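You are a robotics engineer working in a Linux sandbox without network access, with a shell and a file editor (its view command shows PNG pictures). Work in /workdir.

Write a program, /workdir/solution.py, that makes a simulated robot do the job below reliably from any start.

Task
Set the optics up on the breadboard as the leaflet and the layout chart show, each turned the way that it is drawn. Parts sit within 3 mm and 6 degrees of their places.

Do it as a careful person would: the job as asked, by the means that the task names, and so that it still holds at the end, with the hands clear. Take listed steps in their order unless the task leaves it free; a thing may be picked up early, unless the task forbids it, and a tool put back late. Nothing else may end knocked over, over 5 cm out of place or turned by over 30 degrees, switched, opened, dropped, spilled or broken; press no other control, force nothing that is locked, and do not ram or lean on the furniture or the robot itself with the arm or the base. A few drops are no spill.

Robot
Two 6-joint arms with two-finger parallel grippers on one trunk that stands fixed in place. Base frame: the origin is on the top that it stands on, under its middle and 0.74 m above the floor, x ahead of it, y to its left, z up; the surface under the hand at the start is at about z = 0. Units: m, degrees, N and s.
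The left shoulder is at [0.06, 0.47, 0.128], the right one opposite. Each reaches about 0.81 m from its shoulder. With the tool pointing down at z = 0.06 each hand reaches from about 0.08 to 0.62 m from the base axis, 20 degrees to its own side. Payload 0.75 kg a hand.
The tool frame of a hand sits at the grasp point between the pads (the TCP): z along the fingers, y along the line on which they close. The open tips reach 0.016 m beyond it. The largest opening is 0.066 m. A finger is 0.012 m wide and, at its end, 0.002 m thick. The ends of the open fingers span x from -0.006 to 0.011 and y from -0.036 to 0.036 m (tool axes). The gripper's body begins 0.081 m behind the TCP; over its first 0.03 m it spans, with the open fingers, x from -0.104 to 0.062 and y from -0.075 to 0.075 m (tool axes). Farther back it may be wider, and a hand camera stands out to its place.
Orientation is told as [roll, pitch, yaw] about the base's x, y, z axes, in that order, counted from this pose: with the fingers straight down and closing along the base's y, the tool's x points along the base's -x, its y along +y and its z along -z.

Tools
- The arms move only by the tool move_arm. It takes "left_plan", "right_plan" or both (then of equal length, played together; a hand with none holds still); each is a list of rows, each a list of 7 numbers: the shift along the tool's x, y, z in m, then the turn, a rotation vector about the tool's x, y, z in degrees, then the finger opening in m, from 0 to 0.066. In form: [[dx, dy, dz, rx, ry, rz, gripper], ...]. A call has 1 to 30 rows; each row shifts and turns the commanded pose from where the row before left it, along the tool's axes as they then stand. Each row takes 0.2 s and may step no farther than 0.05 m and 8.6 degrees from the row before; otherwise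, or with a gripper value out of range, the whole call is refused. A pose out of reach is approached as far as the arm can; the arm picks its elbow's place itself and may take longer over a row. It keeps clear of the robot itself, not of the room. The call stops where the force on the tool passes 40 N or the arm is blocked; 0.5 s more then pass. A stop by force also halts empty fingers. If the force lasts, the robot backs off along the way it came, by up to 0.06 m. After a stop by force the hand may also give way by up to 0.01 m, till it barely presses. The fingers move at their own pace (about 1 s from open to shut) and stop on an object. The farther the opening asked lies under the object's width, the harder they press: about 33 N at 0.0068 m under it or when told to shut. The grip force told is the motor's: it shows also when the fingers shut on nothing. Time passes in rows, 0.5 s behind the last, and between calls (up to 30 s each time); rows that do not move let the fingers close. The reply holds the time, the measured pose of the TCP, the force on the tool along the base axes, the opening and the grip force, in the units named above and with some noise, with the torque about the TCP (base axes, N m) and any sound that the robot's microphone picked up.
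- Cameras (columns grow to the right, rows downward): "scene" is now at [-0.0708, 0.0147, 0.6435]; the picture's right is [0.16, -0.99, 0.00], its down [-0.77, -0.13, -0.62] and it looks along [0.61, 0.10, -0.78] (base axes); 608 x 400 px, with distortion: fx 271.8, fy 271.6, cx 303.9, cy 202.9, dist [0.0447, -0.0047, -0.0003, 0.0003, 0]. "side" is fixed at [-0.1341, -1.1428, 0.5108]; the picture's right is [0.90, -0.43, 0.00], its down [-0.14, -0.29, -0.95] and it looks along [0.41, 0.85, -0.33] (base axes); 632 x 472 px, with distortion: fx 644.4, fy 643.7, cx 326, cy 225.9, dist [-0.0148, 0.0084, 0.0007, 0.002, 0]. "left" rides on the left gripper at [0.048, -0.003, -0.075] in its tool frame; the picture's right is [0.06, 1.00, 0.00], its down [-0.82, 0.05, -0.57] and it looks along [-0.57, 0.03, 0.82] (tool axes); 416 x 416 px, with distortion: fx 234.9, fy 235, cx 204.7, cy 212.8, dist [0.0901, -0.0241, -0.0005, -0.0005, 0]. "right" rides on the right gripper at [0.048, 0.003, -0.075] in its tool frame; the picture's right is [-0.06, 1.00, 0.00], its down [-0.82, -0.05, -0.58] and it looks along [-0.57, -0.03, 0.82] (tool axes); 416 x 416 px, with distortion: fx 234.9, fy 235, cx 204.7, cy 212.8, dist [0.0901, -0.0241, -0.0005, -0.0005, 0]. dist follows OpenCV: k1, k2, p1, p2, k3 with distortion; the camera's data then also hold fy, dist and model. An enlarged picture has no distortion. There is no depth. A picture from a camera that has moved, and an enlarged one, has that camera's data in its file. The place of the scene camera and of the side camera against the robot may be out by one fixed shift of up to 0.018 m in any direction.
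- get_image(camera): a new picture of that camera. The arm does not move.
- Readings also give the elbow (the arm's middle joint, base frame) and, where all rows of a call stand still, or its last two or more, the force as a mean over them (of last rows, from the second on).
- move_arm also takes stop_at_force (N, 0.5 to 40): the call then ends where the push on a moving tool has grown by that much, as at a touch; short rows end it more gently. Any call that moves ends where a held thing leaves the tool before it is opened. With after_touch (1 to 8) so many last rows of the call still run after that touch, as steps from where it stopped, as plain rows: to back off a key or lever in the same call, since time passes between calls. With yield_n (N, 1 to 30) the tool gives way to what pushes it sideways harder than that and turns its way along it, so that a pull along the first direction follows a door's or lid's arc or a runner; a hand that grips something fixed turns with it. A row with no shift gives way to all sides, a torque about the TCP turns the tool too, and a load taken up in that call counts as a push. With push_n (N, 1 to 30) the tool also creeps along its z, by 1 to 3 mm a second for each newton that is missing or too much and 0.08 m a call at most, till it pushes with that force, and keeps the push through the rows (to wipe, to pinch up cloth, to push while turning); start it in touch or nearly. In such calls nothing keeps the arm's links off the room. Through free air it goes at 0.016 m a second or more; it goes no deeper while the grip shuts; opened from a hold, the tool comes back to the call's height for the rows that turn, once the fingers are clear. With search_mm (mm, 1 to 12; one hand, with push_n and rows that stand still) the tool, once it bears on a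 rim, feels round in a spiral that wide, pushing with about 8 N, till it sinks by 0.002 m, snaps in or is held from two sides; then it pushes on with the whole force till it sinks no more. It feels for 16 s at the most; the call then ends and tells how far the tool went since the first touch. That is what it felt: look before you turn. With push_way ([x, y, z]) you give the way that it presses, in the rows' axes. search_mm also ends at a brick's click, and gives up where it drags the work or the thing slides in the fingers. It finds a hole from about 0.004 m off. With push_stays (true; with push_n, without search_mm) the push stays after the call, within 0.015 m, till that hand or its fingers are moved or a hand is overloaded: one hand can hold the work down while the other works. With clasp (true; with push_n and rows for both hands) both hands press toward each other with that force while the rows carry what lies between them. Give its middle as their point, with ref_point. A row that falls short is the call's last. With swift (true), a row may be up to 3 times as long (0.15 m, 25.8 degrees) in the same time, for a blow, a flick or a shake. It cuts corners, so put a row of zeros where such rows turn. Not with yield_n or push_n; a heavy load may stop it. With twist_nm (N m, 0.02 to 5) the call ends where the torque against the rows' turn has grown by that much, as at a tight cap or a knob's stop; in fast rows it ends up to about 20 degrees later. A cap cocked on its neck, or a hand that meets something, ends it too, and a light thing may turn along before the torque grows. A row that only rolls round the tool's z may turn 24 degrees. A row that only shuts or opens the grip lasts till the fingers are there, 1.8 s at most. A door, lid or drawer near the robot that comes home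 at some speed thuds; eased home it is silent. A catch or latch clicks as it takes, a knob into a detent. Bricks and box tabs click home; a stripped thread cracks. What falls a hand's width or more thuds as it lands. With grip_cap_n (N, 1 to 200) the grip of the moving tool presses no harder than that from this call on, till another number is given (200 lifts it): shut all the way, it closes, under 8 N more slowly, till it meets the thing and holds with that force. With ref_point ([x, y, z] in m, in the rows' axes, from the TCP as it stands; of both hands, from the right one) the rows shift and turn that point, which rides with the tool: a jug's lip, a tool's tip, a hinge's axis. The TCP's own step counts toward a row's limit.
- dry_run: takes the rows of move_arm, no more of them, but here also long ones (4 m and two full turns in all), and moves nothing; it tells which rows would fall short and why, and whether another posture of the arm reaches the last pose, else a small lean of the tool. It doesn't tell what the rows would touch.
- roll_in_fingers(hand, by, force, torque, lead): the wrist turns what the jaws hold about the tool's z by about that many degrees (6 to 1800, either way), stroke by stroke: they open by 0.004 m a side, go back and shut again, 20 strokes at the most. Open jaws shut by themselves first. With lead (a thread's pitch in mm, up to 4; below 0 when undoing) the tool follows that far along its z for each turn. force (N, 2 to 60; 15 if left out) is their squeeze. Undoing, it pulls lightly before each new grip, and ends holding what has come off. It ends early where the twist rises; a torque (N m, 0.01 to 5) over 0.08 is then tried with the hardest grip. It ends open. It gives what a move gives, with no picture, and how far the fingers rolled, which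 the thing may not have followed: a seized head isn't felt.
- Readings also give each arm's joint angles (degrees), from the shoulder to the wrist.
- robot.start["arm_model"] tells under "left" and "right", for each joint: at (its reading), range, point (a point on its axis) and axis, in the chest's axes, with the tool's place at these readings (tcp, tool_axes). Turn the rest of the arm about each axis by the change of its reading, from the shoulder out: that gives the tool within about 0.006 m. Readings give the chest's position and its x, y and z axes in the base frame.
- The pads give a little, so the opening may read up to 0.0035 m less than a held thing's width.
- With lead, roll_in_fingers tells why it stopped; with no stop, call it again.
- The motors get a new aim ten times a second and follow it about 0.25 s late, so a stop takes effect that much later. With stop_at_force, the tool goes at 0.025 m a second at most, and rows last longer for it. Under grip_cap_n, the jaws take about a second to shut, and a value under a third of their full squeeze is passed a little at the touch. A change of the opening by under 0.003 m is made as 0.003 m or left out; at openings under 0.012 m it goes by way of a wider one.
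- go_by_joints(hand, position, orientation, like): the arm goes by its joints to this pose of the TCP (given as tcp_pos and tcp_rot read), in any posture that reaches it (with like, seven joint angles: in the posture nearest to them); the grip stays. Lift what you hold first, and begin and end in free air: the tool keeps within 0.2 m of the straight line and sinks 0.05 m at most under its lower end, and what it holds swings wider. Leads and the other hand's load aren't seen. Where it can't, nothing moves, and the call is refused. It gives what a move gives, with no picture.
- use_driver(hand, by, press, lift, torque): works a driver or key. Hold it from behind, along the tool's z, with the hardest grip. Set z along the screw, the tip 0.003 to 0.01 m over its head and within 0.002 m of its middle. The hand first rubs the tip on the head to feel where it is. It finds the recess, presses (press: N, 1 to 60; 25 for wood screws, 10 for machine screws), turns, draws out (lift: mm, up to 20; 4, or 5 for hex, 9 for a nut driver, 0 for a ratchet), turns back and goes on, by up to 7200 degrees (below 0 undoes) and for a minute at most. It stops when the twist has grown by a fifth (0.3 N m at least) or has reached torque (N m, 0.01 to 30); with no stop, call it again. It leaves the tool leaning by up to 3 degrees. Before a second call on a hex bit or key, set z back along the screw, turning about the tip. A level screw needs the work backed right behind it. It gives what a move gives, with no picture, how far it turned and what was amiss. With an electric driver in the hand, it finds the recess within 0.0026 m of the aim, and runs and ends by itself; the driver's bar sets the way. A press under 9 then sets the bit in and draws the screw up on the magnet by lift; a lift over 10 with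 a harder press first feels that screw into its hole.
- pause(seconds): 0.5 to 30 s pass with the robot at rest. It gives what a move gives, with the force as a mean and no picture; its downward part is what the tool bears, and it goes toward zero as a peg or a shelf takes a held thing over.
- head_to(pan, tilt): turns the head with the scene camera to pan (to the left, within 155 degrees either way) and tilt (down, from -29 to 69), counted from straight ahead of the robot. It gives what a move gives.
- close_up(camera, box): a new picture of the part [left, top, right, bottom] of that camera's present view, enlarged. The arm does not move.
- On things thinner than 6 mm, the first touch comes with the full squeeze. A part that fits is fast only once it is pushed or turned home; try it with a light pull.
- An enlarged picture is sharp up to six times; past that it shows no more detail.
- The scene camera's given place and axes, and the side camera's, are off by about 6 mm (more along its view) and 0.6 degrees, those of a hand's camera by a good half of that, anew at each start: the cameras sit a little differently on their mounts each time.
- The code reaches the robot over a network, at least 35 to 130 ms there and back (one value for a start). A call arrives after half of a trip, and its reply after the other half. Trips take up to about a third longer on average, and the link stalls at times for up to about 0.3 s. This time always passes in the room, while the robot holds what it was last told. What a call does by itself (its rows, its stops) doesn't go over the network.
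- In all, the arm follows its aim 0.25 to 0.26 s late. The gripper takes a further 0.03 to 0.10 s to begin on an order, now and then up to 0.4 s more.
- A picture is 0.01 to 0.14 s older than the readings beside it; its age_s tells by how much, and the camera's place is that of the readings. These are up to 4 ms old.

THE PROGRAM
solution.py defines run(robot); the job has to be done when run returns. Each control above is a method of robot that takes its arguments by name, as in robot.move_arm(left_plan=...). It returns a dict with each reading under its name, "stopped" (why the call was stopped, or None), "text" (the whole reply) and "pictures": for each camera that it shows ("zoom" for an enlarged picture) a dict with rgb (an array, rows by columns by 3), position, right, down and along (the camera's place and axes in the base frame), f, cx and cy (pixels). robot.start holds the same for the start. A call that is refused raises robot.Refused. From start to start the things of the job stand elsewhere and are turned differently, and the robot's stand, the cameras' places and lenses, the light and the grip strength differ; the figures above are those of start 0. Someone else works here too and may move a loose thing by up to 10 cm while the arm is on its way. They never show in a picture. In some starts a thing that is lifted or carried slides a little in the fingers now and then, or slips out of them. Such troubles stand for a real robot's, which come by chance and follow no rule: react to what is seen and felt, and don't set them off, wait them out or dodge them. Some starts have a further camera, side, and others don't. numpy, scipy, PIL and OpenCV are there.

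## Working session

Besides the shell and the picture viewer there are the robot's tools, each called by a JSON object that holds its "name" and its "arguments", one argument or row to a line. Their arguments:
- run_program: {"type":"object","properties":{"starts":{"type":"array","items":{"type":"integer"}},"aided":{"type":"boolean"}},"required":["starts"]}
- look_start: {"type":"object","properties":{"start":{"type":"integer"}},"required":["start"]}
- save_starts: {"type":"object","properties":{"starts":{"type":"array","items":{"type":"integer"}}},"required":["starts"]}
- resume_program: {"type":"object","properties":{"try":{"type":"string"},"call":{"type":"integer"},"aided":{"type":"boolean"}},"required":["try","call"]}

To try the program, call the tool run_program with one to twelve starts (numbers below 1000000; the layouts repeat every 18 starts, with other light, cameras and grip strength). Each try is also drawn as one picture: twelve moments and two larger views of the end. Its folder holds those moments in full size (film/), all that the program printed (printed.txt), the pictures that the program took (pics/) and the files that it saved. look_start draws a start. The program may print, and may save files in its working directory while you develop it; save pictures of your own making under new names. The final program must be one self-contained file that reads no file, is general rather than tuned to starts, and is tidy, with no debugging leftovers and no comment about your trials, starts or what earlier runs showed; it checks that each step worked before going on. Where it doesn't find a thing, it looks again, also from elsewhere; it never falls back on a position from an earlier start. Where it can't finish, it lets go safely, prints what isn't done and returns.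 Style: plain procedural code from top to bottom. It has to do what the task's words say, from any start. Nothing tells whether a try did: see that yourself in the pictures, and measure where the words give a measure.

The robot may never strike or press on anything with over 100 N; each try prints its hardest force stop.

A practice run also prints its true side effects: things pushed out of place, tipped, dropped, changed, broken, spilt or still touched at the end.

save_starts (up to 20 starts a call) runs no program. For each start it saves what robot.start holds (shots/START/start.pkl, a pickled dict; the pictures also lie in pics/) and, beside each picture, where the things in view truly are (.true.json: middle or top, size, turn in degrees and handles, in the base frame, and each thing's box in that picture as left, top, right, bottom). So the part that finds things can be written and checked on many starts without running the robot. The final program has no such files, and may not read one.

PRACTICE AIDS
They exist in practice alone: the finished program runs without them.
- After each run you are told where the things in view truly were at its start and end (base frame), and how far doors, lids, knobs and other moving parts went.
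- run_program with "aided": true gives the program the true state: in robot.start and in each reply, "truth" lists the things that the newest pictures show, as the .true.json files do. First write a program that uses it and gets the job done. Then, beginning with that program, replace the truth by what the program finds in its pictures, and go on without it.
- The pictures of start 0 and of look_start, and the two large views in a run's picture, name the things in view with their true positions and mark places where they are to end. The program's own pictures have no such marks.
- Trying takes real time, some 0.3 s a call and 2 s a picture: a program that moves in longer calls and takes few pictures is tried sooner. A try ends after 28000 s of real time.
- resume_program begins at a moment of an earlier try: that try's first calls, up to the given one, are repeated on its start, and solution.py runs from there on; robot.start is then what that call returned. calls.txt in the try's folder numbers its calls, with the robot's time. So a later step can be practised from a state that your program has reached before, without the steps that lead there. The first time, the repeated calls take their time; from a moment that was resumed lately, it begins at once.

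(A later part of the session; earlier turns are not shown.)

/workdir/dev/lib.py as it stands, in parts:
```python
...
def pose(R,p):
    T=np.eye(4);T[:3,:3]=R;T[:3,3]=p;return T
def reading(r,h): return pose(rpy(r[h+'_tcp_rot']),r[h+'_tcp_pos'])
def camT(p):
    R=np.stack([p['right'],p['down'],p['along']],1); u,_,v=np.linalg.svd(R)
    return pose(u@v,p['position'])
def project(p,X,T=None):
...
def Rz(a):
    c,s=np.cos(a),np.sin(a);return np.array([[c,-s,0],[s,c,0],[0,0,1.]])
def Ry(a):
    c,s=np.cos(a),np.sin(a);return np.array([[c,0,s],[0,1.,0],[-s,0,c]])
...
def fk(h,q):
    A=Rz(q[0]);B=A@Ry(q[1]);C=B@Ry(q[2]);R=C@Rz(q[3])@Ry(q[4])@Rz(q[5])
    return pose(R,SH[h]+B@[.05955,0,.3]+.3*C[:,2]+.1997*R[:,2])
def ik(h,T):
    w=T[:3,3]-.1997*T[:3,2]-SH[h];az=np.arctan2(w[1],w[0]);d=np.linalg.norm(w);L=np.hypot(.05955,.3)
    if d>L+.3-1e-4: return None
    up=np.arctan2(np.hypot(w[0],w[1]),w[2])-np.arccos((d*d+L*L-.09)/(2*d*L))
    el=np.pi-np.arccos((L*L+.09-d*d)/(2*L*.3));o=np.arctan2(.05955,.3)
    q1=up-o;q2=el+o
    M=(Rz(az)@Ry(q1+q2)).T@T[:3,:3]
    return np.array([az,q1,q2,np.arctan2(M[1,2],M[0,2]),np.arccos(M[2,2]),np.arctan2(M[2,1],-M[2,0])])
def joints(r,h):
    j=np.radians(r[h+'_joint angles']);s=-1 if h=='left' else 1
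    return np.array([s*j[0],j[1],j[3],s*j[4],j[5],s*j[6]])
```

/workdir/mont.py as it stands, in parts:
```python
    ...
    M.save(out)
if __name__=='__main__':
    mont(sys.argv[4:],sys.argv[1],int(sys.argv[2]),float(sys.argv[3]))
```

```bash
cd /workdir; cat >> dev/lib.py <<'E'
def ortho(pics,z,x0,x1,y0,y1,res,M=np.eye(4)):
    xs=np.arange(x1,x0,-res);ys=np.arange(y1,y0,-res)
    X=np.stack([*np.meshgrid(xs,ys,indexing='ij'),np.full((len(xs),len(ys)),z)],-1)@M[:3,:3].T+M[:3,3]
    acc=np.zeros(X.shape);w=np.zeros(X.shape[:2])
    for p in pics:
        uv=project(p,X).astype('f4')
        im=cv2.remap(p['rgb'],uv[...,0],uv[...,1],cv2.INTER_LINEAR)
        H,W=p['rgb'].shape[:2]
        m=np.clip(np.minimum(np.minimum(uv[...,0],W-1-uv[...,0]),np.minimum(uv[...,1],H-1-uv[...,1])),0,50)
        acc+=im*m[...,None];w+=m
    return (acc/np.maximum(w,1e-6)[...,None]).astype('u1')
def se3(v): return pose(Rot.from_rotvec(v[3:]).as_matrix(),v[:3])
E
cat > dev/t1.py <<'E'
from lib import *
from scipy.optimize import least_squares
D=pickle.load(open('/workdir/runs/004_start7/D.pkl','rb'))
pics=[d[2] for d in D[1:26]]
M=pose(Rz(-.006),[0.52-541*.0003,.3-847*.0003,0.006])
for it in range(3):
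    res=.0002
    im=ortho(pics,0.013,-.15,.15,-.22,.22,res,M)
    g=im.astype('f4').mean(2);d=cv2.GaussianBlur(g,(0,0),8)/cv2.GaussianBlur(g,(0,0),25)
    P=[];Q=[]
    for x in np.arange(-.1125,.113,.025):
        for y in np.arange(-.1875,.19,.025):
            i,j=int(round((.15-x)/res)),int(round((.22-y)/res));w=d[i-20:i+21,j-20:j+21]
            a,b=np.unravel_index(w.argmin(),w.shape)
            ring=g[i-30:i+31,j-30:j+31]
            if w.min()<.7 and 0<a<40 and 0<b<40 and np.percentile(ring,25)>90 and np.percentile(ring,95)<190:
                a+=.5*(w[a-1,b]-w[a+1,b])/(w[a-1,b]+w[a+1,b]-2*w[a,b]);a0=int(round(a))
                b+=.5*(w[a0,b-1]-w[a0,b+1])/(w[a0,b-1]+w[a0,b+1]-2*w[a0,b])
                P.append([x,y,.013]);Q.append([.15-(i-20+a)*res,.22-(j-20+b)*res,.013])
    P=np.array(P);Q=np.array(Q);uv=project(pics[16],Q@M[:3,:3].T+M[:3,3])
    f=lambda v:(project(pics[16],P@(M@se3(v))[:3,:3].T+(M@se3(v))[:3,3])-uv).ravel()
    s=least_squares(f,np.zeros(6),loss='cauchy',f_scale=.5);M=M@se3(s.x);print(len(P),np.median(abs(s.fun)),M[:3,3],Rot.from_matrix(M[:3,:3]).as_rotvec(degrees=True))
np.save('/tmp/M7.npy',M)
im=ortho(pics,0.013,-.15,.15,-.22,.22,res,M)
cv2.imwrite('/tmp/a.png',im[...,::-1])
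g=im.astype('f4').min(2)
n,l,st,c=cv2.connectedComponentsWithStats((g>190).astype('u1'))
for x,y,w,h,a in st[1:]:
    if a>3000: print('label x %.1f %.1f y %.1f %.1f'%(150-(y+h-.5)*.2,150-(y-.5)*.2,220-(x+w-.5)*.2,220-(x-.5)*.2), 'c %.1f %.1f s %.1f %.1f'%(150-(y+h/2-.5)*.2,220-(x+w/2-.5)*.2,h*.2,w*.2))
r=im[...,0].astype(int)-im[...,1]
n,l,st,c=cv2.connectedComponentsWithStats((r>80).astype('u1'))
for x,y,w,h,a in st[1:]:
    if a>300: print('red c %.1f %.1f s %.1f %.1f'%(150-(y+h/2-.5)*.2,220-(x+w/2-.5)*.2,h*.2,w*.2))
gm=im.astype('f4').mean(2)
print(np.round(gm[700:900,30:70].mean(0)));print(np.round(gm[700:900,-70:-30].mean(0)));print(np.round(gm[30:70,1520:1560].mean(1)));print(np.round(gm[-70:-30,1520:1560].mean(1)))
E
cd dev; python t1.py
```

```text
40 0.06569006409921485 [ 0.36516885  0.0465442  -0.00853666] [-0.0386168   0.34540549 -0.36534477]
68 0.07369092844234615 [ 0.36510838  0.04654551 -0.00853245] [-0.05990635  0.41762823 -0.37050227]
68 0.07895416015082901 [ 0.36510698  0.04654537 -0.00853033] [-0.0598477   0.41779729 -0.37032135]
label x 62.7 102.5 y 105.1 139.3 c 82.6 122.2 s 39.8 34.2
label x 65.1 77.7 y 152.9 188.1 c 71.4 170.5 s 12.6 35.2
label x 65.3 77.5 y 74.1 99.5 c 71.4 86.8 s 12.2 25.4
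label x 65.1 77.7 y 4.1 56.5 c 71.4 30.3 s 12.6 52.4
label x 65.3 77.7 y -54.5 -25.1 c 71.5 -39.8 s 12.4 29.4
label x 58.5 70.7 y -198.7 -157.3 c 64.6 -178.0 s 12.2 41.4
label x 42.5 54.9 y -79.3 -44.3 c 48.7 -61.8 s 12.4 35.0
label x -5.5 6.7 y -78.5 -49.7 c 0.6 -64.1 s 12.2 28.8
label x -32.5 -20.3 y -150.5 -125.7 c -26.4 -138.1 s 12.2 24.8
label x -89.7 -77.5 y 155.1 195.7 c -83.6 175.4 s 12.2 40.6
label x -89.7 -77.5 y 48.3 100.5 c -83.6 74.4 s 12.2 52.2
label x -96.5 -84.5 y -194.5 -153.5 c -90.5 -174.0 s 12.0 41.0
label x -108.7 -96.5 y 104.1 144.9 c -102.6 124.5 s 12.2 40.8
label x -108.7 -96.3 y -45.5 36.1 c -102.5 -4.7 s 12.4 81.6
label x -125.5 -113.5 y -78.3 -49.3 c -119.5 -63.8 s 12.0 29.0
red c 100.2 139.4 s 3.4 30.2
red c 100.2 65.3 s 3.4 38.4
red c 100.3 -4.8 s 3.6 38.6
red c 100.3 -105.0 s 3.6 98.6
red c 77.9 -170.0 s 14.4 3.4
red c 19.7 -170.0 s 77.6 3.4
red c -54.7 150.4 s 3.2 18.6
red c -54.7 99.6 s 3.2 17.8
red c -54.7 37.9 s 3.2 41.2
red c -54.7 -60.6 s 3.2 46.2
red c -54.7 -135.0 s 3.2 38.2
red c -76.2 -99.9 s 12.2 3.2
red c -128.9 -202.8 s 30.8 34.2
[147. 147. 146. 146. 146. 145. 145. 145. 145. 145. 144. 144. 144. 143.
 143. 143. 143. 144. 145. 145. 141. 133. 124. 118. 116. 117. 119. 122.
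 125. 130. 135. 140. 142. 143. 143. 143. 143. 144. 144. 144.]
[154. 154. 154. 154. 154. 154. 154. 153. 150. 146. 142. 139. 136. 130.
 122. 115. 113. 118. 128. 138. 145. 147. 146. 145. 144. 144. 145. 145.
 145. 146. 146. 147. 148. 149. 149. 150. 151. 151. 152. 152.]
[156. 156. 155. 155. 155. 155. 155. 155. 154. 154. 153. 153. 153. 152.
 152. 151. 151. 152. 152. 153. 153. 152. 151. 149. 146. 142. 136. 129.
 121. 112. 104.  95.  87.  82.  80.  79.  81.  84.  87.  90.]
[ 91.  87.  85.  83.  85.  95. 106. 117. 129. 140. 145. 149. 152. 149.
 142. 136. 132. 128. 128. 129. 127. 119. 112. 106. 101.  97.  97.  97.
  98.  98.  97.  97.  97.  97.  96.  95.  94.  93.  92.  91.]
```

```bash
cd /workdir; cat > dev/geo.py <<'E'
import numpy as np, cv2
from scipy.spatial import ConvexHull
from scipy.spatial.transform import Rotation
MM=1e-3
def pose(R=np.eye(3), p=(0, 0, 0)):
    T = np.eye(4); T[:3, :3] = R; T[:3, 3] = p
    return T
def turn(axis, degrees):
    return pose(Rotation.from_euler(axis, degrees, degrees=True).as_matrix())
def shift(x=0.0, y=0.0, z=0.0):
    return pose(p=(x, y, z))
def inverse(T):
    return pose(T[:3, :3].T, -T[:3, :3].T @ T[:3, 3])
def carry(T, X):
    return X @ T[:3, :3].T + T[:3, 3]
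def nudge(v):
    return pose(Rotation.from_rotvec(v[3:]).as_matrix(), v[:3])
def gap(A, B):
    D = inverse(A) @ B
    return np.r_[D[:3, 3], Rotation.from_matrix(D[:3, :3]).as_rotvec()]

def box(centre, size, paint, chamfer=0.0):
    half = np.array(size) / 2
    signs = np.array([[x, y, z] for x in (-1, 1) for y in (-1, 1) for z in (-1, 1)])
    corners = np.concatenate([signs * (half - chamfer * (1 - row)) for row in np.eye(3)])
    return ('solid', (np.unique(corners, axis=0) + centre) * MM, paint)
def circle(axis, centre, diameter, sides):
    a = (np.arange(sides) + 0.5) * 2 * np.pi / sides
    r = diameter / 2 * (1 + (np.pi / sides) ** 2 / 3)
    return np.roll(np.c_[0 * a, r * np.cos(a), r * np.sin(a)], 'xyz'.index(axis), axis=1) + centre
def rod(axis, centre, diameter, length, paint, sides=20):
    along = np.eye(3)['xyz'.index(axis)] * length / 2
    rim = circle(axis, centre, diameter, sides)
    return ('solid', np.r_[rim - along, rim + along] * MM, paint)
def mark(outline, facing, paint):
    return ('mark', np.array(outline, float) * MM, paint, np.array(facing, float))
def spot(axis, centre, diameter, paint, sides=16):
    facing = np.eye(3)['xyz'.index(axis[1])] * (1 if axis[0] == '+' else -1)
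    return mark(circle(axis[1], centre, diameter, sides), facing, paint)
def patch(x, y, z, dx, dy, paint):
    return mark([[x + a * dx / 2, y + b * dy / 2, z] for a, b in ((-1, -1), (1, -1), (1, 1), (-1, 1))], (0, 0, 1), paint)

def build(pieces, spacing=0.002):
    lines, planes, solids = [], [], []
    for k, piece in enumerate(pieces):
        points = piece[1]
        if piece[0] == 'mark':
            for a, b in zip(points, np.roll(points, -1, 0)):
                lines.append(np.r_[a, b, piece[3], piece[3], 1, k, points.mean(0)])
            continue
        hull = ConvexHull(points)
        faces = hull.equations
        for i, (corners, beside) in enumerate(zip(hull.simplices, hull.neighbors)):
            for c, j in enumerate(beside):
                bend = faces[i, :3] @ faces[j, :3]
                if j > i and bend < 0.9999:
                    a, b = points[np.delete(corners, c)]
                    lines.append(np.r_[a, b, faces[i, :3], faces[j, :3], bend < 0.75, k, points.mean(0)])
        planes.append(np.unique(faces.round(6) + 0.0, axis=0)); solids.append(points)
    lines = np.array(lines)
    span = lines[:, 3:6] - lines[:, :3]
    length = np.linalg.norm(span, axis=1)
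    count = np.maximum(1, np.round(length / spacing)).astype(int)
    k = np.repeat(np.arange(len(lines)), count)
    t = np.concatenate([(np.arange(n) + 0.5) / n for n in count])
    return dict(at=lines[k, :3] + t[:, None] * span[k], way=(span / length[:, None])[k], n1=lines[k, 6:9], n2=lines[k, 9:12],
                sharp=lines[k, 12] > 0, piece=lines[k, 13].astype(int), inner=lines[k, 14:17], weight=(length / count / spacing)[k],
                planes=planes, solids=solids, pieces=pieces)

def blocked(model, X, eye):
    """Which points (model frame) the model's solids hide from the eye."""
    hidden = np.zeros(len(X), bool)
    ray = eye - X
    unit = ray / np.linalg.norm(ray, axis=1)[:, None]
    for planes, points in zip(model['planes'], model['solids']):
        c = points.mean(0); r2 = ((points - c) ** 2).sum(1).max()
        d = c - X
        near = np.flatnonzero(((d * d).sum(1) - np.einsum('ij,ij->i', d, unit) ** 2 < r2) & ~hidden)
        if not len(near): continue
        slope = ray[near] @ planes[:, :3].T
        slope[slope == 0] = 1e-12
        t = -(X[near] @ planes[:, :3].T + planes[:, 3] + 1e-4) / slope
        enter = np.where(slope < 0, t, 0).max(1).clip(0); leave = np.where(slope > 0, t, 1).min(1).clip(None, 1)
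        hidden[near[enter < leave]] = True
    return hidden

def view_of(picture):
    R = np.stack([picture['right'], picture['down'], picture['along']], 1)
    return dict(rgb=picture['rgb'], T=pose(Rotation.from_matrix(R).as_matrix(), picture['position']),
                f=np.array([picture['f'], picture.get('fy', picture['f'])]), c=np.array([picture['cx'], picture['cy']]),
                k=picture.get('dist', [0, 0])[:2])
def pixels(view, C):
    xy = C[..., :2] / np.maximum(C[..., 2:], 1e-3)
    r2 = np.minimum((xy * xy).sum(-1, keepdims=True), 2.5)
    return xy * (1 + view['k'][0] * r2 + view['k'][1] * r2 * r2) * view['f'] + view['c']
def inside(view, uv, margin=2):
    h, w = view['rgb'].shape[:2]
    return (uv[..., 0] > margin) & (uv[..., 0] < w - 1 - margin) & (uv[..., 1] > margin) & (uv[..., 1] < h - 1 - margin)
def visible(model, M, view=None):
    eye = inverse(M)[:3, 3]
    ray = eye - model['at']; ray /= np.linalg.norm(ray, axis=1)[:, None]
    a, b = (model['n1'] * ray).sum(1), (model['n2'] * ray).sum(1)
    k = np.flatnonzero((a * b < 0) | (model['sharp'] & (a > 0.1) & (b > 0.1)))
    if view is not None:
        k = k[inside(view, pixels(view, carry(M, model['at'][k])))]
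    return k[~blocked(model, model['at'][k], eye)]
def normals(view, C, way):
    uv = pixels(view, C)
    t = pixels(view, C + way * 1e-4) - uv
    t /= np.linalg.norm(t, axis=-1, keepdims=True) + 1e-12
    return uv, np.stack([-t[..., 1], t[..., 0]], -1)
def slopes(view):
    if 'dx' not in view:
        g = cv2.GaussianBlur(np.sqrt(view['rgb'].astype('f4') + 8) * 16, (0, 0), 0.8)
        view['dx'] = cv2.Sobel(g, -1, 1, 0, scale=1 / 8); view['dy'] = cv2.Sobel(g, -1, 0, 1, scale=1 / 8)
    return view['dx'], view['dy']
def sample(image, uv):
    uv = uv.astype('f4')
    return cv2.remap(image, uv[..., 0], uv[..., 1], cv2.INTER_LINEAR, borderMode=cv2.BORDER_REPLICATE)
def find_edges(view, uv, n, reach):
    """Signed distance along n to the best edge in the picture, and how sure it is."""
    s = np.arange(-np.ceil(reach) - 1, np.ceil(reach) + 1.1, 1.0)
    line = uv[:, None] + s[:, None] * n[:, None]
    dx, dy = slopes(view)
    gx, gy = sample(dx, line), sample(dy, line)
    nx, ny = n[:, :1, None], n[:, 1:, None]
    across = np.sqrt(((gx * nx + gy * ny) ** 2).mean(-1)); along = np.sqrt(((gy * nx - gx * ny) ** 2).mean(-1))
    power = across[:, 1:-1]
    peak = (power >= across[:, :-2]) & (power > across[:, 2:])
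    sure = (power - along[:, 1:-1]).clip(0); sure = sure ** 2 / (sure ** 2 + 2.5 ** 2) * peak
    i = (sure * np.sqrt(power) * np.exp(-1.0 * (s[1:-1] / reach) ** 2)).argmax(1); r = np.arange(len(uv))
    a, b, c = across[r, i], across[r, i + 1], across[r, i + 2]
    return s[i + 1] + (0.5 * (a - c) / np.minimum(a + c - 2 * b, -1e-6)).clip(-.5, .5), sure[r, i]
def edge_terms(model, k, M, view, reach):
    """Normal equations for a small motion of the model, in its own frame."""
    X = model['at'][k]; C = carry(M, X)
    uv, n = normals(view, C, model['way'][k] @ M[:3, :3].T)
    miss, sure = find_edges(view, uv, n, reach)
    g = np.stack([((pixels(view, C + M[:3, i] * 1e-5) - uv) * n).sum(1) * 1e5 for i in range(3)], 1)
    J = np.c_[g, np.cross(X, g)]
    return J, miss, sure * model['weight'][k]
def solve(J, miss, w, scale, H0, g0):
    step = np.zeros(J.shape[1])
    for _ in range(4):
        u = w / (1 + ((miss - J @ step) / scale) ** 2) ** 2
        H = (J * u[:, None]).T @ J
        step = np.linalg.solve(H + H0, J.T @ (u * miss) + g0)
    return step, H
def draw(view, model, M, scale=1, colour=(0,255,0), img=None):
    if img is None: img=cv2.resize(view['rgb'],None,fx=scale,fy=scale,interpolation=cv2.INTER_CUBIC)
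    k=visible(model,M,view); uv=(pixels(view,carry(M,model['at'][k]))+.5)*scale-.5
    for u,v in np.round(uv).astype(int): img[v:v+1,u:u+1]=colour
    return img
E
cat > dev/boardm.py <<'E'
from geo import *
TOP=12.7
LABELS=[(71.2,170.5,35),(71.2,100.3,52.4),(71.2,30.3,52.2),(71.2,-39.8,29.2),(64.3,-178,41.2),(48.4,-61.8,34.8),(.3,-64.1,28.6),(-26.7,-136.4,28),(-83.9,175.4,40.5),(-83.9,74.4,52),(-90.8,-174,40.8),(-102.9,124.5,40.6),(-102.9,-4.7,81.4),(-119.8,-63.8,28.8)]
P0=dict(top=12.7,hz=41.5,hd=24.3,bore=13,fd=30.4,fh=3,diode=50,lens=-2.5,dump=-112,cell=-7.5,pd=24,hx=0,hy=0,hole=6,
 iz=66,ix=30,iy=48,ih=9, fz=61,fx=42,fy=22,fh2=11, cz=64,cx=36,cy=36,ch=9, vz=65,vx=34,vy=76,vh=5,wx=41,wy=84,wh=4,wall=2)
def make(P):
    top=P['top'];pcs=[box((0,0,top/2),(280,420,top),'steel',.8)]
    H=[(100,170),(100,30),(100,-40),(100,-170),(P['diode'],-100),(P['lens'],-100),(-55,-170),(-55,75),(-55,175),(P['dump'],-100)]
    for x,y in H:
        pcs+=[rod('z',(x,y,(top+P['hz'])/2),P['hd'],P['hz']-top,'black'),rod('z',(x,y,top+P['fh']/2),P['fd'],P['fh'],'steel'),spot('+z',(x,y,P['hz']),P['bore'],'black')]
    for x,y,z,dx,dy,h in [(100,100,P['iz'],P['ix'],P['iy'],P['ih']),(-55,125,P['fz'],P['fx'],P['fy'],P['fh2']),(-55,-100,P['cz'],P['cx'],P['cy'],P['ch']),(-55,P['cell'],P['vz'],P['vx'],P['vy'],P['vh'])]:
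        pcs+=[rod('z',(x,y,(top+z-2)/2),P['pd'],z-2-top,'steel'),rod('z',(x,y,top+P['fh']/2),P['fd'],P['fh'],'steel'),box((x,y,z-h/2),(dx,dy,h),'black'),patch(x,y,z,dx-2*P['wall'],dy-2*P['wall'],'black')]
    pcs+=[box((-55,P['cell'],P['vz']-P['vh']-P['wh']/2),(P['wx'],P['wy'],P['wh']),'black')]
    L=[(P.get(f'lx{i}',x),P.get(f'ly{i}',y),P.get(f'lw{i}',w)) for i,(x,y,w) in enumerate(LABELS)]
    pcs+=[patch(x,y,top,12,w,'white') for x,y,w in L]
    pcs+=[patch(100,0,top,3,340,'red'),patch(-55,2.5,top,3,345,'red'),patch(22.5,-170,top,155,3,'red'),patch(-31,-100,top,162,3,'red')]
    for x in np.arange(-112.5,113,25):
        for y in np.arange(-187.5,188,25):
            if all(abs(x-a)>10 or abs(y-b)>w/2+4 for a,b,w in LABELS) and all(np.hypot(x-a,y-b)>18 for a,b in H):
                pcs.append(spot('+z',(x+P['hx'],y+P['hy'],top),P['hole'],'black',8))
    return pcs
E
cat > dev/t2.py <<'E'
import pickle,time
from boardm import *
D=pickle.load(open('/workdir/runs/004_start7/D.pkl','rb'))
B=np.load('/tmp/M7.npy');t=time.time();m=build(make(P0),.002);print(time.time()-t,len(m['at']))
ims=[]
for i in (17,18,19,22,23,24):
    v=view_of(D[i][2]);t=time.time();ims.append(draw(v,m,inverse(v['T'])@B,1.5));print(time.time()-t)
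cv2.imwrite('/tmp/a.png',np.vstack([np.hstack(ims[i:i+2]) for i in (0,2,4)])[...,::-1])
E
cd dev; python t2.py
```

```text
0.08229732513427734 14282
0.013619422912597656
0.013316869735717773
0.010846138000488281
0.01358652114868164
0.010280132293701172
0.013983726501464844
```

View /tmp/a.png

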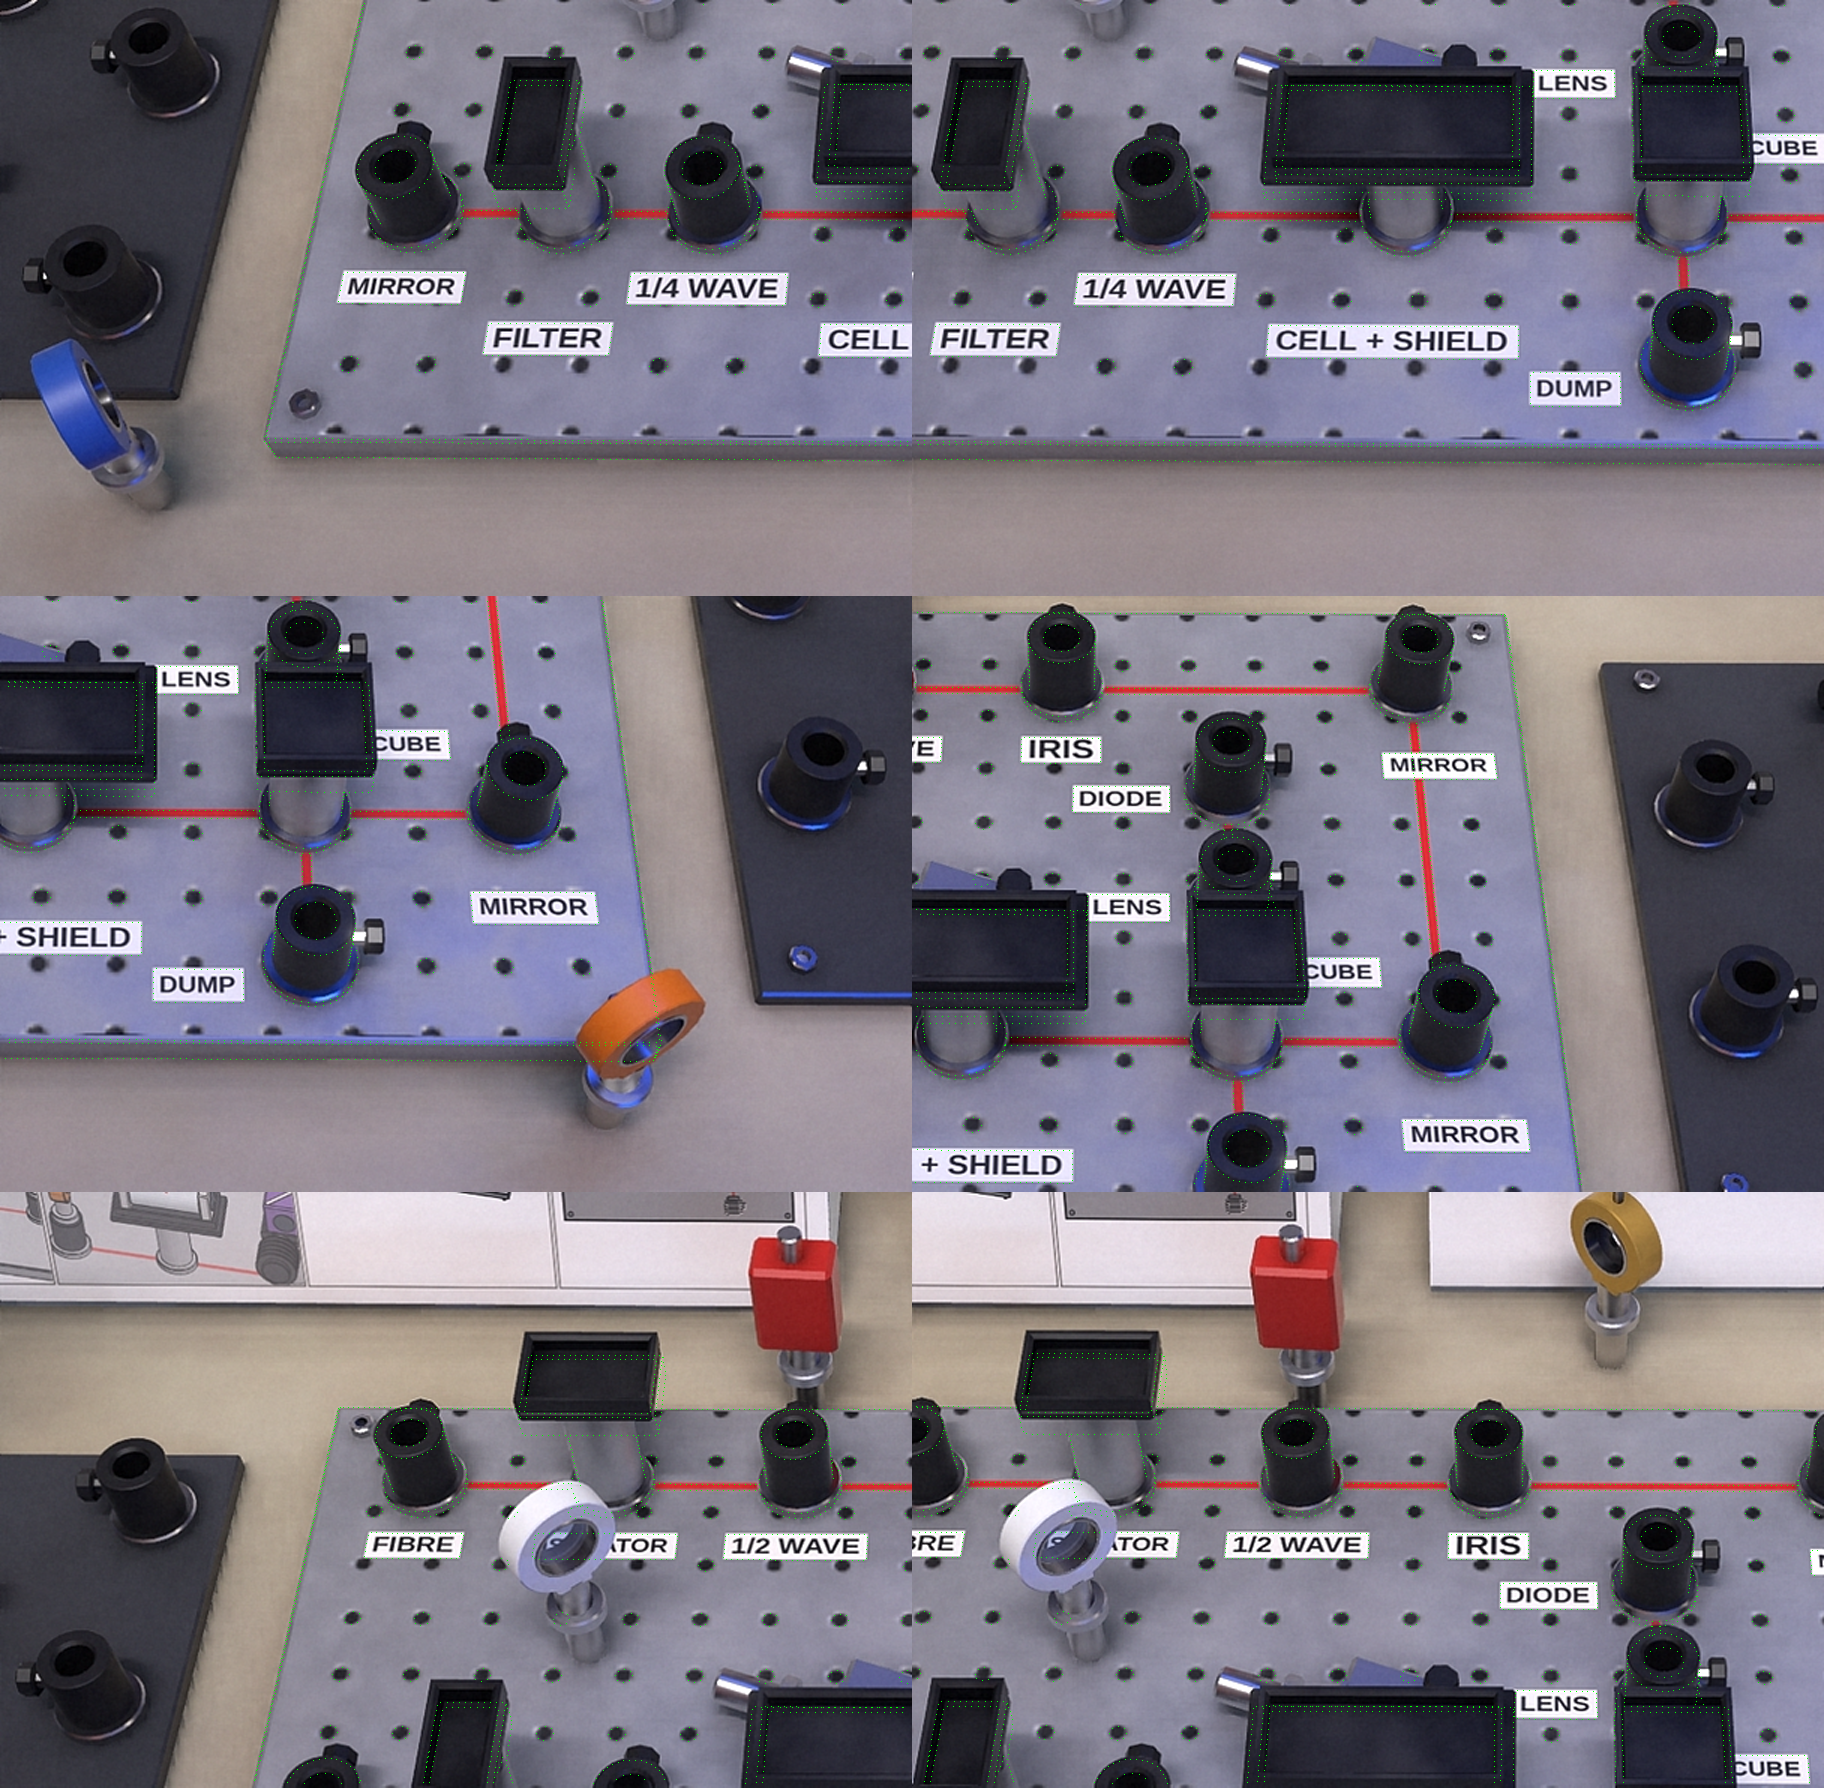

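```bash
cd /workdir; sed -i 's/iz=66,ix=30,iy=48,ih=9, fz=61,fx=42,fy=22,fh2=11, cz=64,cx=36,cy=36,ch=9, vz=65,vx=34,vy=76,vh=5,wx=41,wy=84,wh=4,wall=2/iz=71.5,ix=32,iy=48,ih=10, fz=66.5,fx=42,fy=22,fh2=10, cz=69.5,cx=36,cy=36,ch=10, vz=70.5,vx=34,vy=76,vh=6,wx=41,wy=84,wh=4,wall=2/' dev/boardm.py
cat > dev/t3.py <<'E'
import pickle,time,sys
from boardm import *
import lib
m=build(make(P0),.003)
def cues(view,px):
    a=view['rgb'].astype('f4');g=a.mean(2)
    bg=cv2.GaussianBlur(g,(0,0),px*.012)
    red=((a[...,0]-np.maximum(a[...,1],a[...,2]))/(a[...,0]+20)*3).clip(0,1)
    rel=cv2.GaussianBlur(g,(0,0),px*.0015)/(bg+5)
    return dict(red=cv2.dilate(red,np.ones((3,3))),dark=((1-rel)*3).clip(-.3,1),white=((rel-1)*3).clip(-1,1))
def cue_points():
    out={'red':[],'dark':[],'white':[]}
    for p in m['pieces']:
        if p[0]!='mark':continue
        if p[2]=='black': out['dark'].append(p[1].mean(0))
        else:
            a,b=p[1].min(0),p[1].max(0);i=np.argmax(b-a);c=(a+b)/2
            for t in np.arange(a[i]+.003,b[i],.008): q=c.copy();q[i]=t;out[p[2]].append(q)
    return {k:np.array(v) for k,v in out.items()}
CP=cue_points()
def score(view,cu,Ms):
    s=0
    for k,X in CP.items():
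        uv=pixels(view,np.einsum('nij,kj->nki',Ms[:,:3,:3],X)+Ms[:,None,:3,3])
        s=s+(sample(cu[k],uv)*inside(view,uv)).sum(1)
    return s
def fit(views,B,reaches,model=m):
    for reach in reaches:
        Js=[]
        for v in views:
            M=inverse(v['T'])@B;k=visible(model,M,v)
            if 'mask' in v: k=k[sample(v['mask'],pixels(v,carry(M,model['at'][k]))[None])[0]==0]
            if len(k):Js.append(edge_terms(model,k,M,v,reach))
        J,e,w=[np.concatenate(a) for a in zip(*Js)]
        st,H=solve(J,e,w,max(reach/2,.7),np.eye(6)*1e2,np.zeros(6));B=B@nudge(st)
    r=e-J@st
    return B,(w*(abs(r)<.7)).sum()/len(w),H
if __name__=='__main__':
  for s in (7,6,14):
    D=pickle.load(open(f'/workdir/runs/005_start{s}/D.pkl','rb'))
    v=view_of(D[0][2]);cu=cues(v,400)
    best=(-9,None)
    for a in range(-14,15,2):
        Bs=np.array([shift(x,y)@turn('z',a) for x in np.arange(.22,.42,.004) for y in np.arange(-.06,.12,.004)])
        sc=score(v,cu,inverse(v['T'])@Bs)
        if sc.max()>best[0]:best=(sc.max(),Bs[sc.argmax()])
    B,q,_=fit([v],best[1],[3,2,2,1.5]);vs=[view_of(d[2]) for d in D[1:7]]
    B,q,_=fit(vs,B,[5,3,2,2,1.5]);print(s,q,gap(np.eye(4),B).round(4))
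    Bs=B;B=shift(*B[:2,3])@turn('z',np.degrees(np.arctan2(B[1,0],B[0,0])))
    out=[]
    for d in D[7:]:
        v=view_of(d[2]);cu=cues(v,1200);t=time.time()
        g=v['rgb'].mean(2);mask=cv2.morphologyEx((g<45).astype('u1'),cv2.MORPH_OPEN,np.ones((15,15)));n,l=cv2.connectedComponents(mask)
        v['mask']=cv2.dilate(np.isin(l,[x for x in set(l[300,:40])|set(l[300,-40:]) if x]).astype('u1'),np.ones((9,9)))
        G=np.array([[a,b,c] for a in np.arange(-9,9.1,.75) for b in np.arange(-9,9.1,.75) for c in np.arange(-6,6.1,1.5)])
        Rs=np.tile(np.eye(4),(len(G),1,1));Rs[:,:3,:3]=Rotation.from_rotvec(G,degrees=True).as_matrix()
        Ms=Rs@inverse(v['T'])@B;sc=score(v,cu,Ms);res=[]
        for _ in range(3):
            i=sc.argmax();sc[np.abs(G-G[i])[:,:2].max(1)<2]=-99
            res.append(fit([v],v['T']@Ms[i],[6,4,3,2,2,1.5]))
        B2,q,H=max(res,key=lambda r:r[1])
        true=B@inverse(B2)@v['T'];e=gap(v['T'],true)
        out.append(dict(h=d[0],cmd=d[1],cam=v['T'],true=true,q=q,r=d[3],r0=d[4],v=v,H=H,B=B))
        if s==7:print(d[0],round(q,2),(e[:3]*1e3).round(1),np.degrees(e[3:]).round(2),np.degrees(lib.joints(d[3],d[0])).round())
    pickle.dump((out,vs,Bs),open(f'/tmp/cal{s}.pkl','wb'))
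E
cd dev; time python t3.py | awk 'NR<22 || NR>58'
```

```text
7 0.5526407398616693 [ 0.3645  0.0465 -0.0076 -0.0011  0.009  -0.0064]
left 0.48 [ 3.1  1.5 -0.8] [-0.36  3.5   0.92] [-61.  21.  69.  14.  81. 129.]
left 0.49 [-5.1  2.  -5.9] [ 2.65 -1.23 -1.81] [ -65.   38.   38.   -6.   96. -100.]
left 0.46 [ 3.3 -0.1 -1.6] [-0.46  3.18  1.42] [-60.  31.  52.  15.  96. 134.]
left 0.43 [1.6 2.4 3.9] [-3.32  1.9   0.07] [-53.   4.  91.  20.  86.  73.]
left 0.47 [-4.5 -0.2 -2.9] [ 1.63 -1.99 -2.62] [-65.   3.  95. -10.  86. -82.]
left 0.41 [-1.3  3.7  4.2] [-3.74  0.82 -0.51] [-53.  17.  70.   6.  93.  45.]
left 0.4 [-2.   4.3  4.7] [-3.75  0.73 -0.89] [-51.  -3.  96.  -0.  84.  40.]
left 0.42 [-1.5 -0.6 -5.5] [ 3.09  0.3  -1.18] [ -78.   15.   81.   12.   83. -130.]
left 0.34 [-5.5  3.1  4.1] [-3.22 -0.36 -2.15] [-60.  -6. 110.  -0.  69.   6.]
left 0.44 [0.4 2.3 4.3] [-3.61  1.22 -0.06] [-56.  16.  76.  19.  96.  59.]
left 0.4 [-3.7  0.  -4. ] [ 2.38 -1.33 -1.96] [-79.  15.  83.  15.  92. -96.]
left 0.38 [-5.5 -2.2  1. ] [ 0.27 -1.89 -2.93] [-82.  15.  83.  17.  80. -66.]
left 0.45 [-7.1  2.7 -4.4] [ 1.95 -1.21 -2.97] [-47.   8.  96. -21.  71. -84.]
left 0.37 [-5.6  0.3  2.8] [-2.48 -1.64 -2.37] [-67.   5.  90.   0.  82. -17.]
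left 0.5 [-2.9  0.4 -6.7] [ 3.28  1.28 -0.57] [ -62.   28.   58.   -4.   86. -146.]
left 0.48 [-5.7  3.   1.3] [-1.29 -2.16 -2.51] [-74.  27.  59.  -0.  95. -31.]
left 0.41 [-4.9 -0.2 -0.9] [ 0.31 -2.43 -2.39] [-74.  18.  76.   5.  97. -60.]
left 0.37 [-4.4 -2.   0.7] [ 0.24 -2.2  -3.01] [-75.  10.  86.   6.  80. -65.]
left 0.48 [-3.5  2.1  2.1] [-1.83 -2.61 -1.72] [-53.  16.  77.  -4. 114. -21.]
left 0.4 [-4.6  1.1  1. ] [-0.74 -2.63 -2.53] [-76.  22.  71.   2.  97. -42.]
right 0.45 [ 2.9 -0.7  1.1] [-1.73 -1.58  1.62] [ 65.  32.  48.  -6. 108.  34.]
right 0.28 [ 4.2 -1.3  3.6] [-1.8  -1.87  0.74] [76.  9. 91. -6. 88. 31.]
right 0.36 [ 1.3  0.6 -1.6] [ 1.22 -2.17  0.52] [ 35.   9.  91.  13.  80. -60.]
6 0.5206449316425218 [ 0.3723  0.097   0.0056 -0.007   0.0042 -0.0054]
14 0.49688589551570217 [ 0.3509  0.0607  0.0081  0.0117 -0.0008 -0.0079]
real	2m14.296s
user	2m0.448s
sys	0m3.396s
```

```bash
cd /workdir; cat > dev/t4.py <<'E'
import pickle
from geo import *
import lib
from scipy.optimize import least_squares
np.set_printoptions(linewidth=200,suppress=True,precision=2)
def torques(h,q):
    A=lib.Rz(q[0]);B=A@lib.Ry(q[1]);C=B@lib.Ry(q[2]);E=C@lib.Rz(q[3]);R=E@lib.Ry(q[4])@lib.Rz(q[5])
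    el=B@[.05955,0,.3];w=el+.3*C[:,2];g=w+.09*R[:,2]
    P=[np.zeros(3),np.zeros(3),el,w,w,w];ax=[A[:,2],A[:,1],A[:,1],C[:,2],E[:,1],R[:,2]]
    ms=[(.8,el*.7,1),(.75,el+.16*C[:,2],2),(.9,g,5)]
    return np.array([sum(np.cross(c-P[j],[0,0,-9.8*m])@ax[j] for m,c,l in ms if l>=j) for j in range(6)])
for s in (7,6,14):
    out,_,_=pickle.load(open(f'/tmp/cal{s}.pkl','rb'))
    for h in ('left','right'):
        O=[o for o in out if o['h']==h and o['q']>.27]
        Ms=[inverse(lib.reading(o['r'],h))@o['cam'] for o in O]
        mount=pose(Rotation.from_matrix([M[:3,:3] for M in Ms]).mean().as_matrix(),np.mean([M[:3,3] for M in Ms],0))
        for o in O:
            o['qq']=lib.ik(h,o['cam']@inverse(mount));o['tau']=torques(h,o['qq']);o['qc']=lib.ik(h,o['cmd'])
        if s==7:print('ik vs reading',np.degrees([o['qq']-lib.joints(o['r'],h) for o in O]).std(0),np.degrees([o['qq']-lib.joints(o['r'],h) for o in O]).mean(0))
        for mode in ('off','sag','full'):
            def f(x):
                R=[]
                for o in O:
                    q=o['qq']+x[:6]
                    if mode!='off': q=q+x[18:24]*o['tau']
                    if mode=='full': q=q+x[24:30]*np.sign(o['qc']-o['qq']-0)*0+x[24:30]*o['qq']
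                    T=nudge(x[12:18])@lib.fk(h,q)@mount@nudge(x[6:12])
                    e=gap(T,o['true']);R+=[e[:3]*1e3,np.degrees(e[3:])*4]
                return np.r_[np.concatenate(R),x[:6]*5,x[6:9]*100,x[9:12]*50,x[12:15]*30,x[15:18]*100,x[18:]*20]
            r=least_squares(f,np.zeros(30),loss='soft_l1');x=r.x;e=r.fun[:6*len(O)].reshape(-1,6)
            print(s,h,mode,len(O),'rms mm',e[:,:3].std(0),'deg',e[:,3:].std(0)/4)
            if mode!='off':print('    off',np.degrees(x[:6]),'mount',x[6:9]*1e3,np.degrees(x[9:12]),'base',x[12:15]*1e3,np.degrees(x[15:18]),'sag',np.degrees(x[18:24]),np.degrees(x[24:]) if mode=='full' else '')
E
cd dev; time python t4.py
```

```text
ik vs reading [0.06 0.08 0.11 0.05 0.08 0.05] [-0.02  0.06 -0.1  -0.04  0.01 -0.06]
7 left off 30 rms mm [0.67 0.95 0.71] deg [0.18 0.16 0.1 ]
7 left sag 30 rms mm [0.65 0.95 0.69] deg [0.17 0.16 0.1 ]
    off [ 0.33 -0.59 -0.02 -2.38 -2.73 -0.5 ] mount [-0.29  1.29 -0.45] [-0.28  0.01  0.  ] base [ 1.59 -0.37 -1.87] [-0.04 -0.3  -0.  ] sag [ 0.    0.01  0.17 -0.12 -0.56  0.  ] 
7 left full 30 rms mm [0.65 0.95 0.68] deg [0.17 0.15 0.1 ]
    off [ 0.53 -1.38  0.37 -2.39 -3.03 -0.51] mount [-0.31  1.27 -0.22] [-0.28  0.01  0.01] base [ 1.87 -0.76 -2.88] [-0.01 -0.28 -0.  ] sag [-0.    0.13  0.03  0.2  -0.13  0.  ] [ 0.18 -0.58  0.07  0.28  0.28  0.02]
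ik vs reading [0.03 0.06 0.1  0.06 0.09 0.05] [ 0.04  0.04 -0.07  0.03  0.04  0.07]
7 right off 29 rms mm [0.88 1.05 0.67] deg [0.18 0.2  0.12]
7 right sag 29 rms mm [0.85 1.02 0.63] deg [0.18 0.19 0.12]
    off [-0.3   0.88  0.05 -1.33 -0.91  1.51] mount [ 0.3  -0.73 -1.06] [-0.06  0.21  0.16] base [-2.8   0.29 -0.71] [-0.17 -0.44 -0.01] sag [ 0.   -0.06 -0.05 -0.04  0.11  0.  ] 
7 right full 29 rms mm [0.8  1.   0.62] deg [0.18 0.17 0.13]
    off [-0.82  0.2   0.67 -1.31  0.7   1.52] mount [ 0.36 -1.13 -0.08] [-0.04  0.2   0.15] base [-1.41  2.27 -4.1 ] [-0.2  -0.43 -0.  ] sag [-0.   -0.06 -0.12 -0.   -0.51  0.  ] [ 0.51  0.02 -0.25  0.01 -0.7   0.09]
6 left off 29 rms mm [0.85 1.09 0.87] deg [0.17 0.15 0.13]
6 left sag 29 rms mm [0.85 1.07 0.84] deg [0.16 0.15 0.13]
    off [ 0.4  -0.4   1.27 -2.27  0.59  3.34] mount [-0.53  2.29 -7.98] [0.02 0.15 0.15] base [17.95 -0.85  2.01] [-0.3  -0.09 -0.04] sag [-0.    0.03 -0.25  0.18  0.02  0.  ] 
6 left full 29 rms mm [0.82 1.08 0.85] deg [0.16 0.15 0.12]
    off [ 0.42 -0.63  0.5  -2.28  0.17  3.34] mount [-0.55  2.16 -7.51] [0.   0.16 0.16] base [17.59 -0.1   1.66] [-0.24 -0.05 -0.04] sag [-0.    0.08 -0.25 -0.06  0.42  0.  ] [ 0.03 -0.04  0.34 -0.12  0.37  0.03]
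6 right off 27 rms mm [2.25 3.41 1.34] deg [0.69 0.47 0.16]
6 right sag 27 rms mm [2.17 3.47 1.21] deg [0.72 0.44 0.16]
    off [-1.    1.28  0.13  2.81  2.97  5.27] mount [-0.9   1.54 -0.09] [-0.33  0.06  0.11] base [17.71 -5.56  4.62] [ 0.33 -0.13  0.03] sag [ 0.   -0.09 -0.26 -0.1   0.06  0.  ] 
6 right full 27 rms mm [2.16 3.4  1.21] deg [0.71 0.44 0.17]
    off [-1.39  1.95 -1.09  2.83  2.96  5.29] mount [-0.84  0.76  1.51] [-0.31  0.06  0.11] base [18.54 -4.9   4.67] [ 0.33 -0.16  0.03] sag [-0.   -0.27  0.01 -0.41  0.31  0.  ] [ 0.39  1.21  0.13 -0.27  0.15  0.02]
14 left off 24 rms mm [2.07 1.26 1.41] deg [0.25 0.42 0.13]
14 left sag 24 rms mm [2.02 1.24 1.23] deg [0.23 0.43 0.13]
    off [ 0.21  0.16 -1.98 -2.99 -0.32  1.92] mount [ 0.07 -2.78 -0.36] [-0.56  0.16  0.14] base [-5.43 17.67 -3.02] [0.11 0.03 0.02] sag [-0.   -0.06  0.47 -0.72 -1.31  0.  ] 
14 left full 24 rms mm [2.   1.24 1.22] deg [0.24 0.43 0.13]
    off [ 0.32 -0.35 -1.86 -2.99 -0.3   1.92] mount [ 0.06 -2.82 -0.14] [-0.57  0.16  0.14] base [-5.25 17.49 -4.18] [0.14 0.04 0.02] sag [ 0.    0.01  0.38 -0.25 -1.17  0.  ] [ 0.11 -0.31  0.07  0.4   0.1   0.04]
14 right off 30 rms mm [0.98 1.2  0.9 ] deg [0.24 0.21 0.07]
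14 right sag 30 rms mm [0.99 1.22 0.86] deg [0.23 0.21 0.08]
    off [-1.2   0.03 -0.23  2.93  1.7   1.98] mount [4.57 0.53 0.28] [-0.39 -0.09 -0.09] base [-4.19 10.07  0.08] [ 0.25 -0.43 -0.01] sag [ 0.    0.01  0.15 -0.28 -0.49  0.  ] 
14 right full 30 rms mm [0.98 1.21 0.84] deg [0.23 0.21 0.08]
    off [-1.33  0.14 -0.51  2.93  1.72  1.99] mount [4.58 0.37 0.64] [-0.38 -0.09 -0.1 ] base [-3.96 10.47 -0.49] [ 0.25 -0.43 -0.01] sag [ 0.   -0.04  0.22 -0.44 -0.32  0.  ] [ 0.12  0.3  -0.01 -0.13  0.08  0.04]
real	0m24.424s
user	0m21.868s
sys	0m0.732s
```

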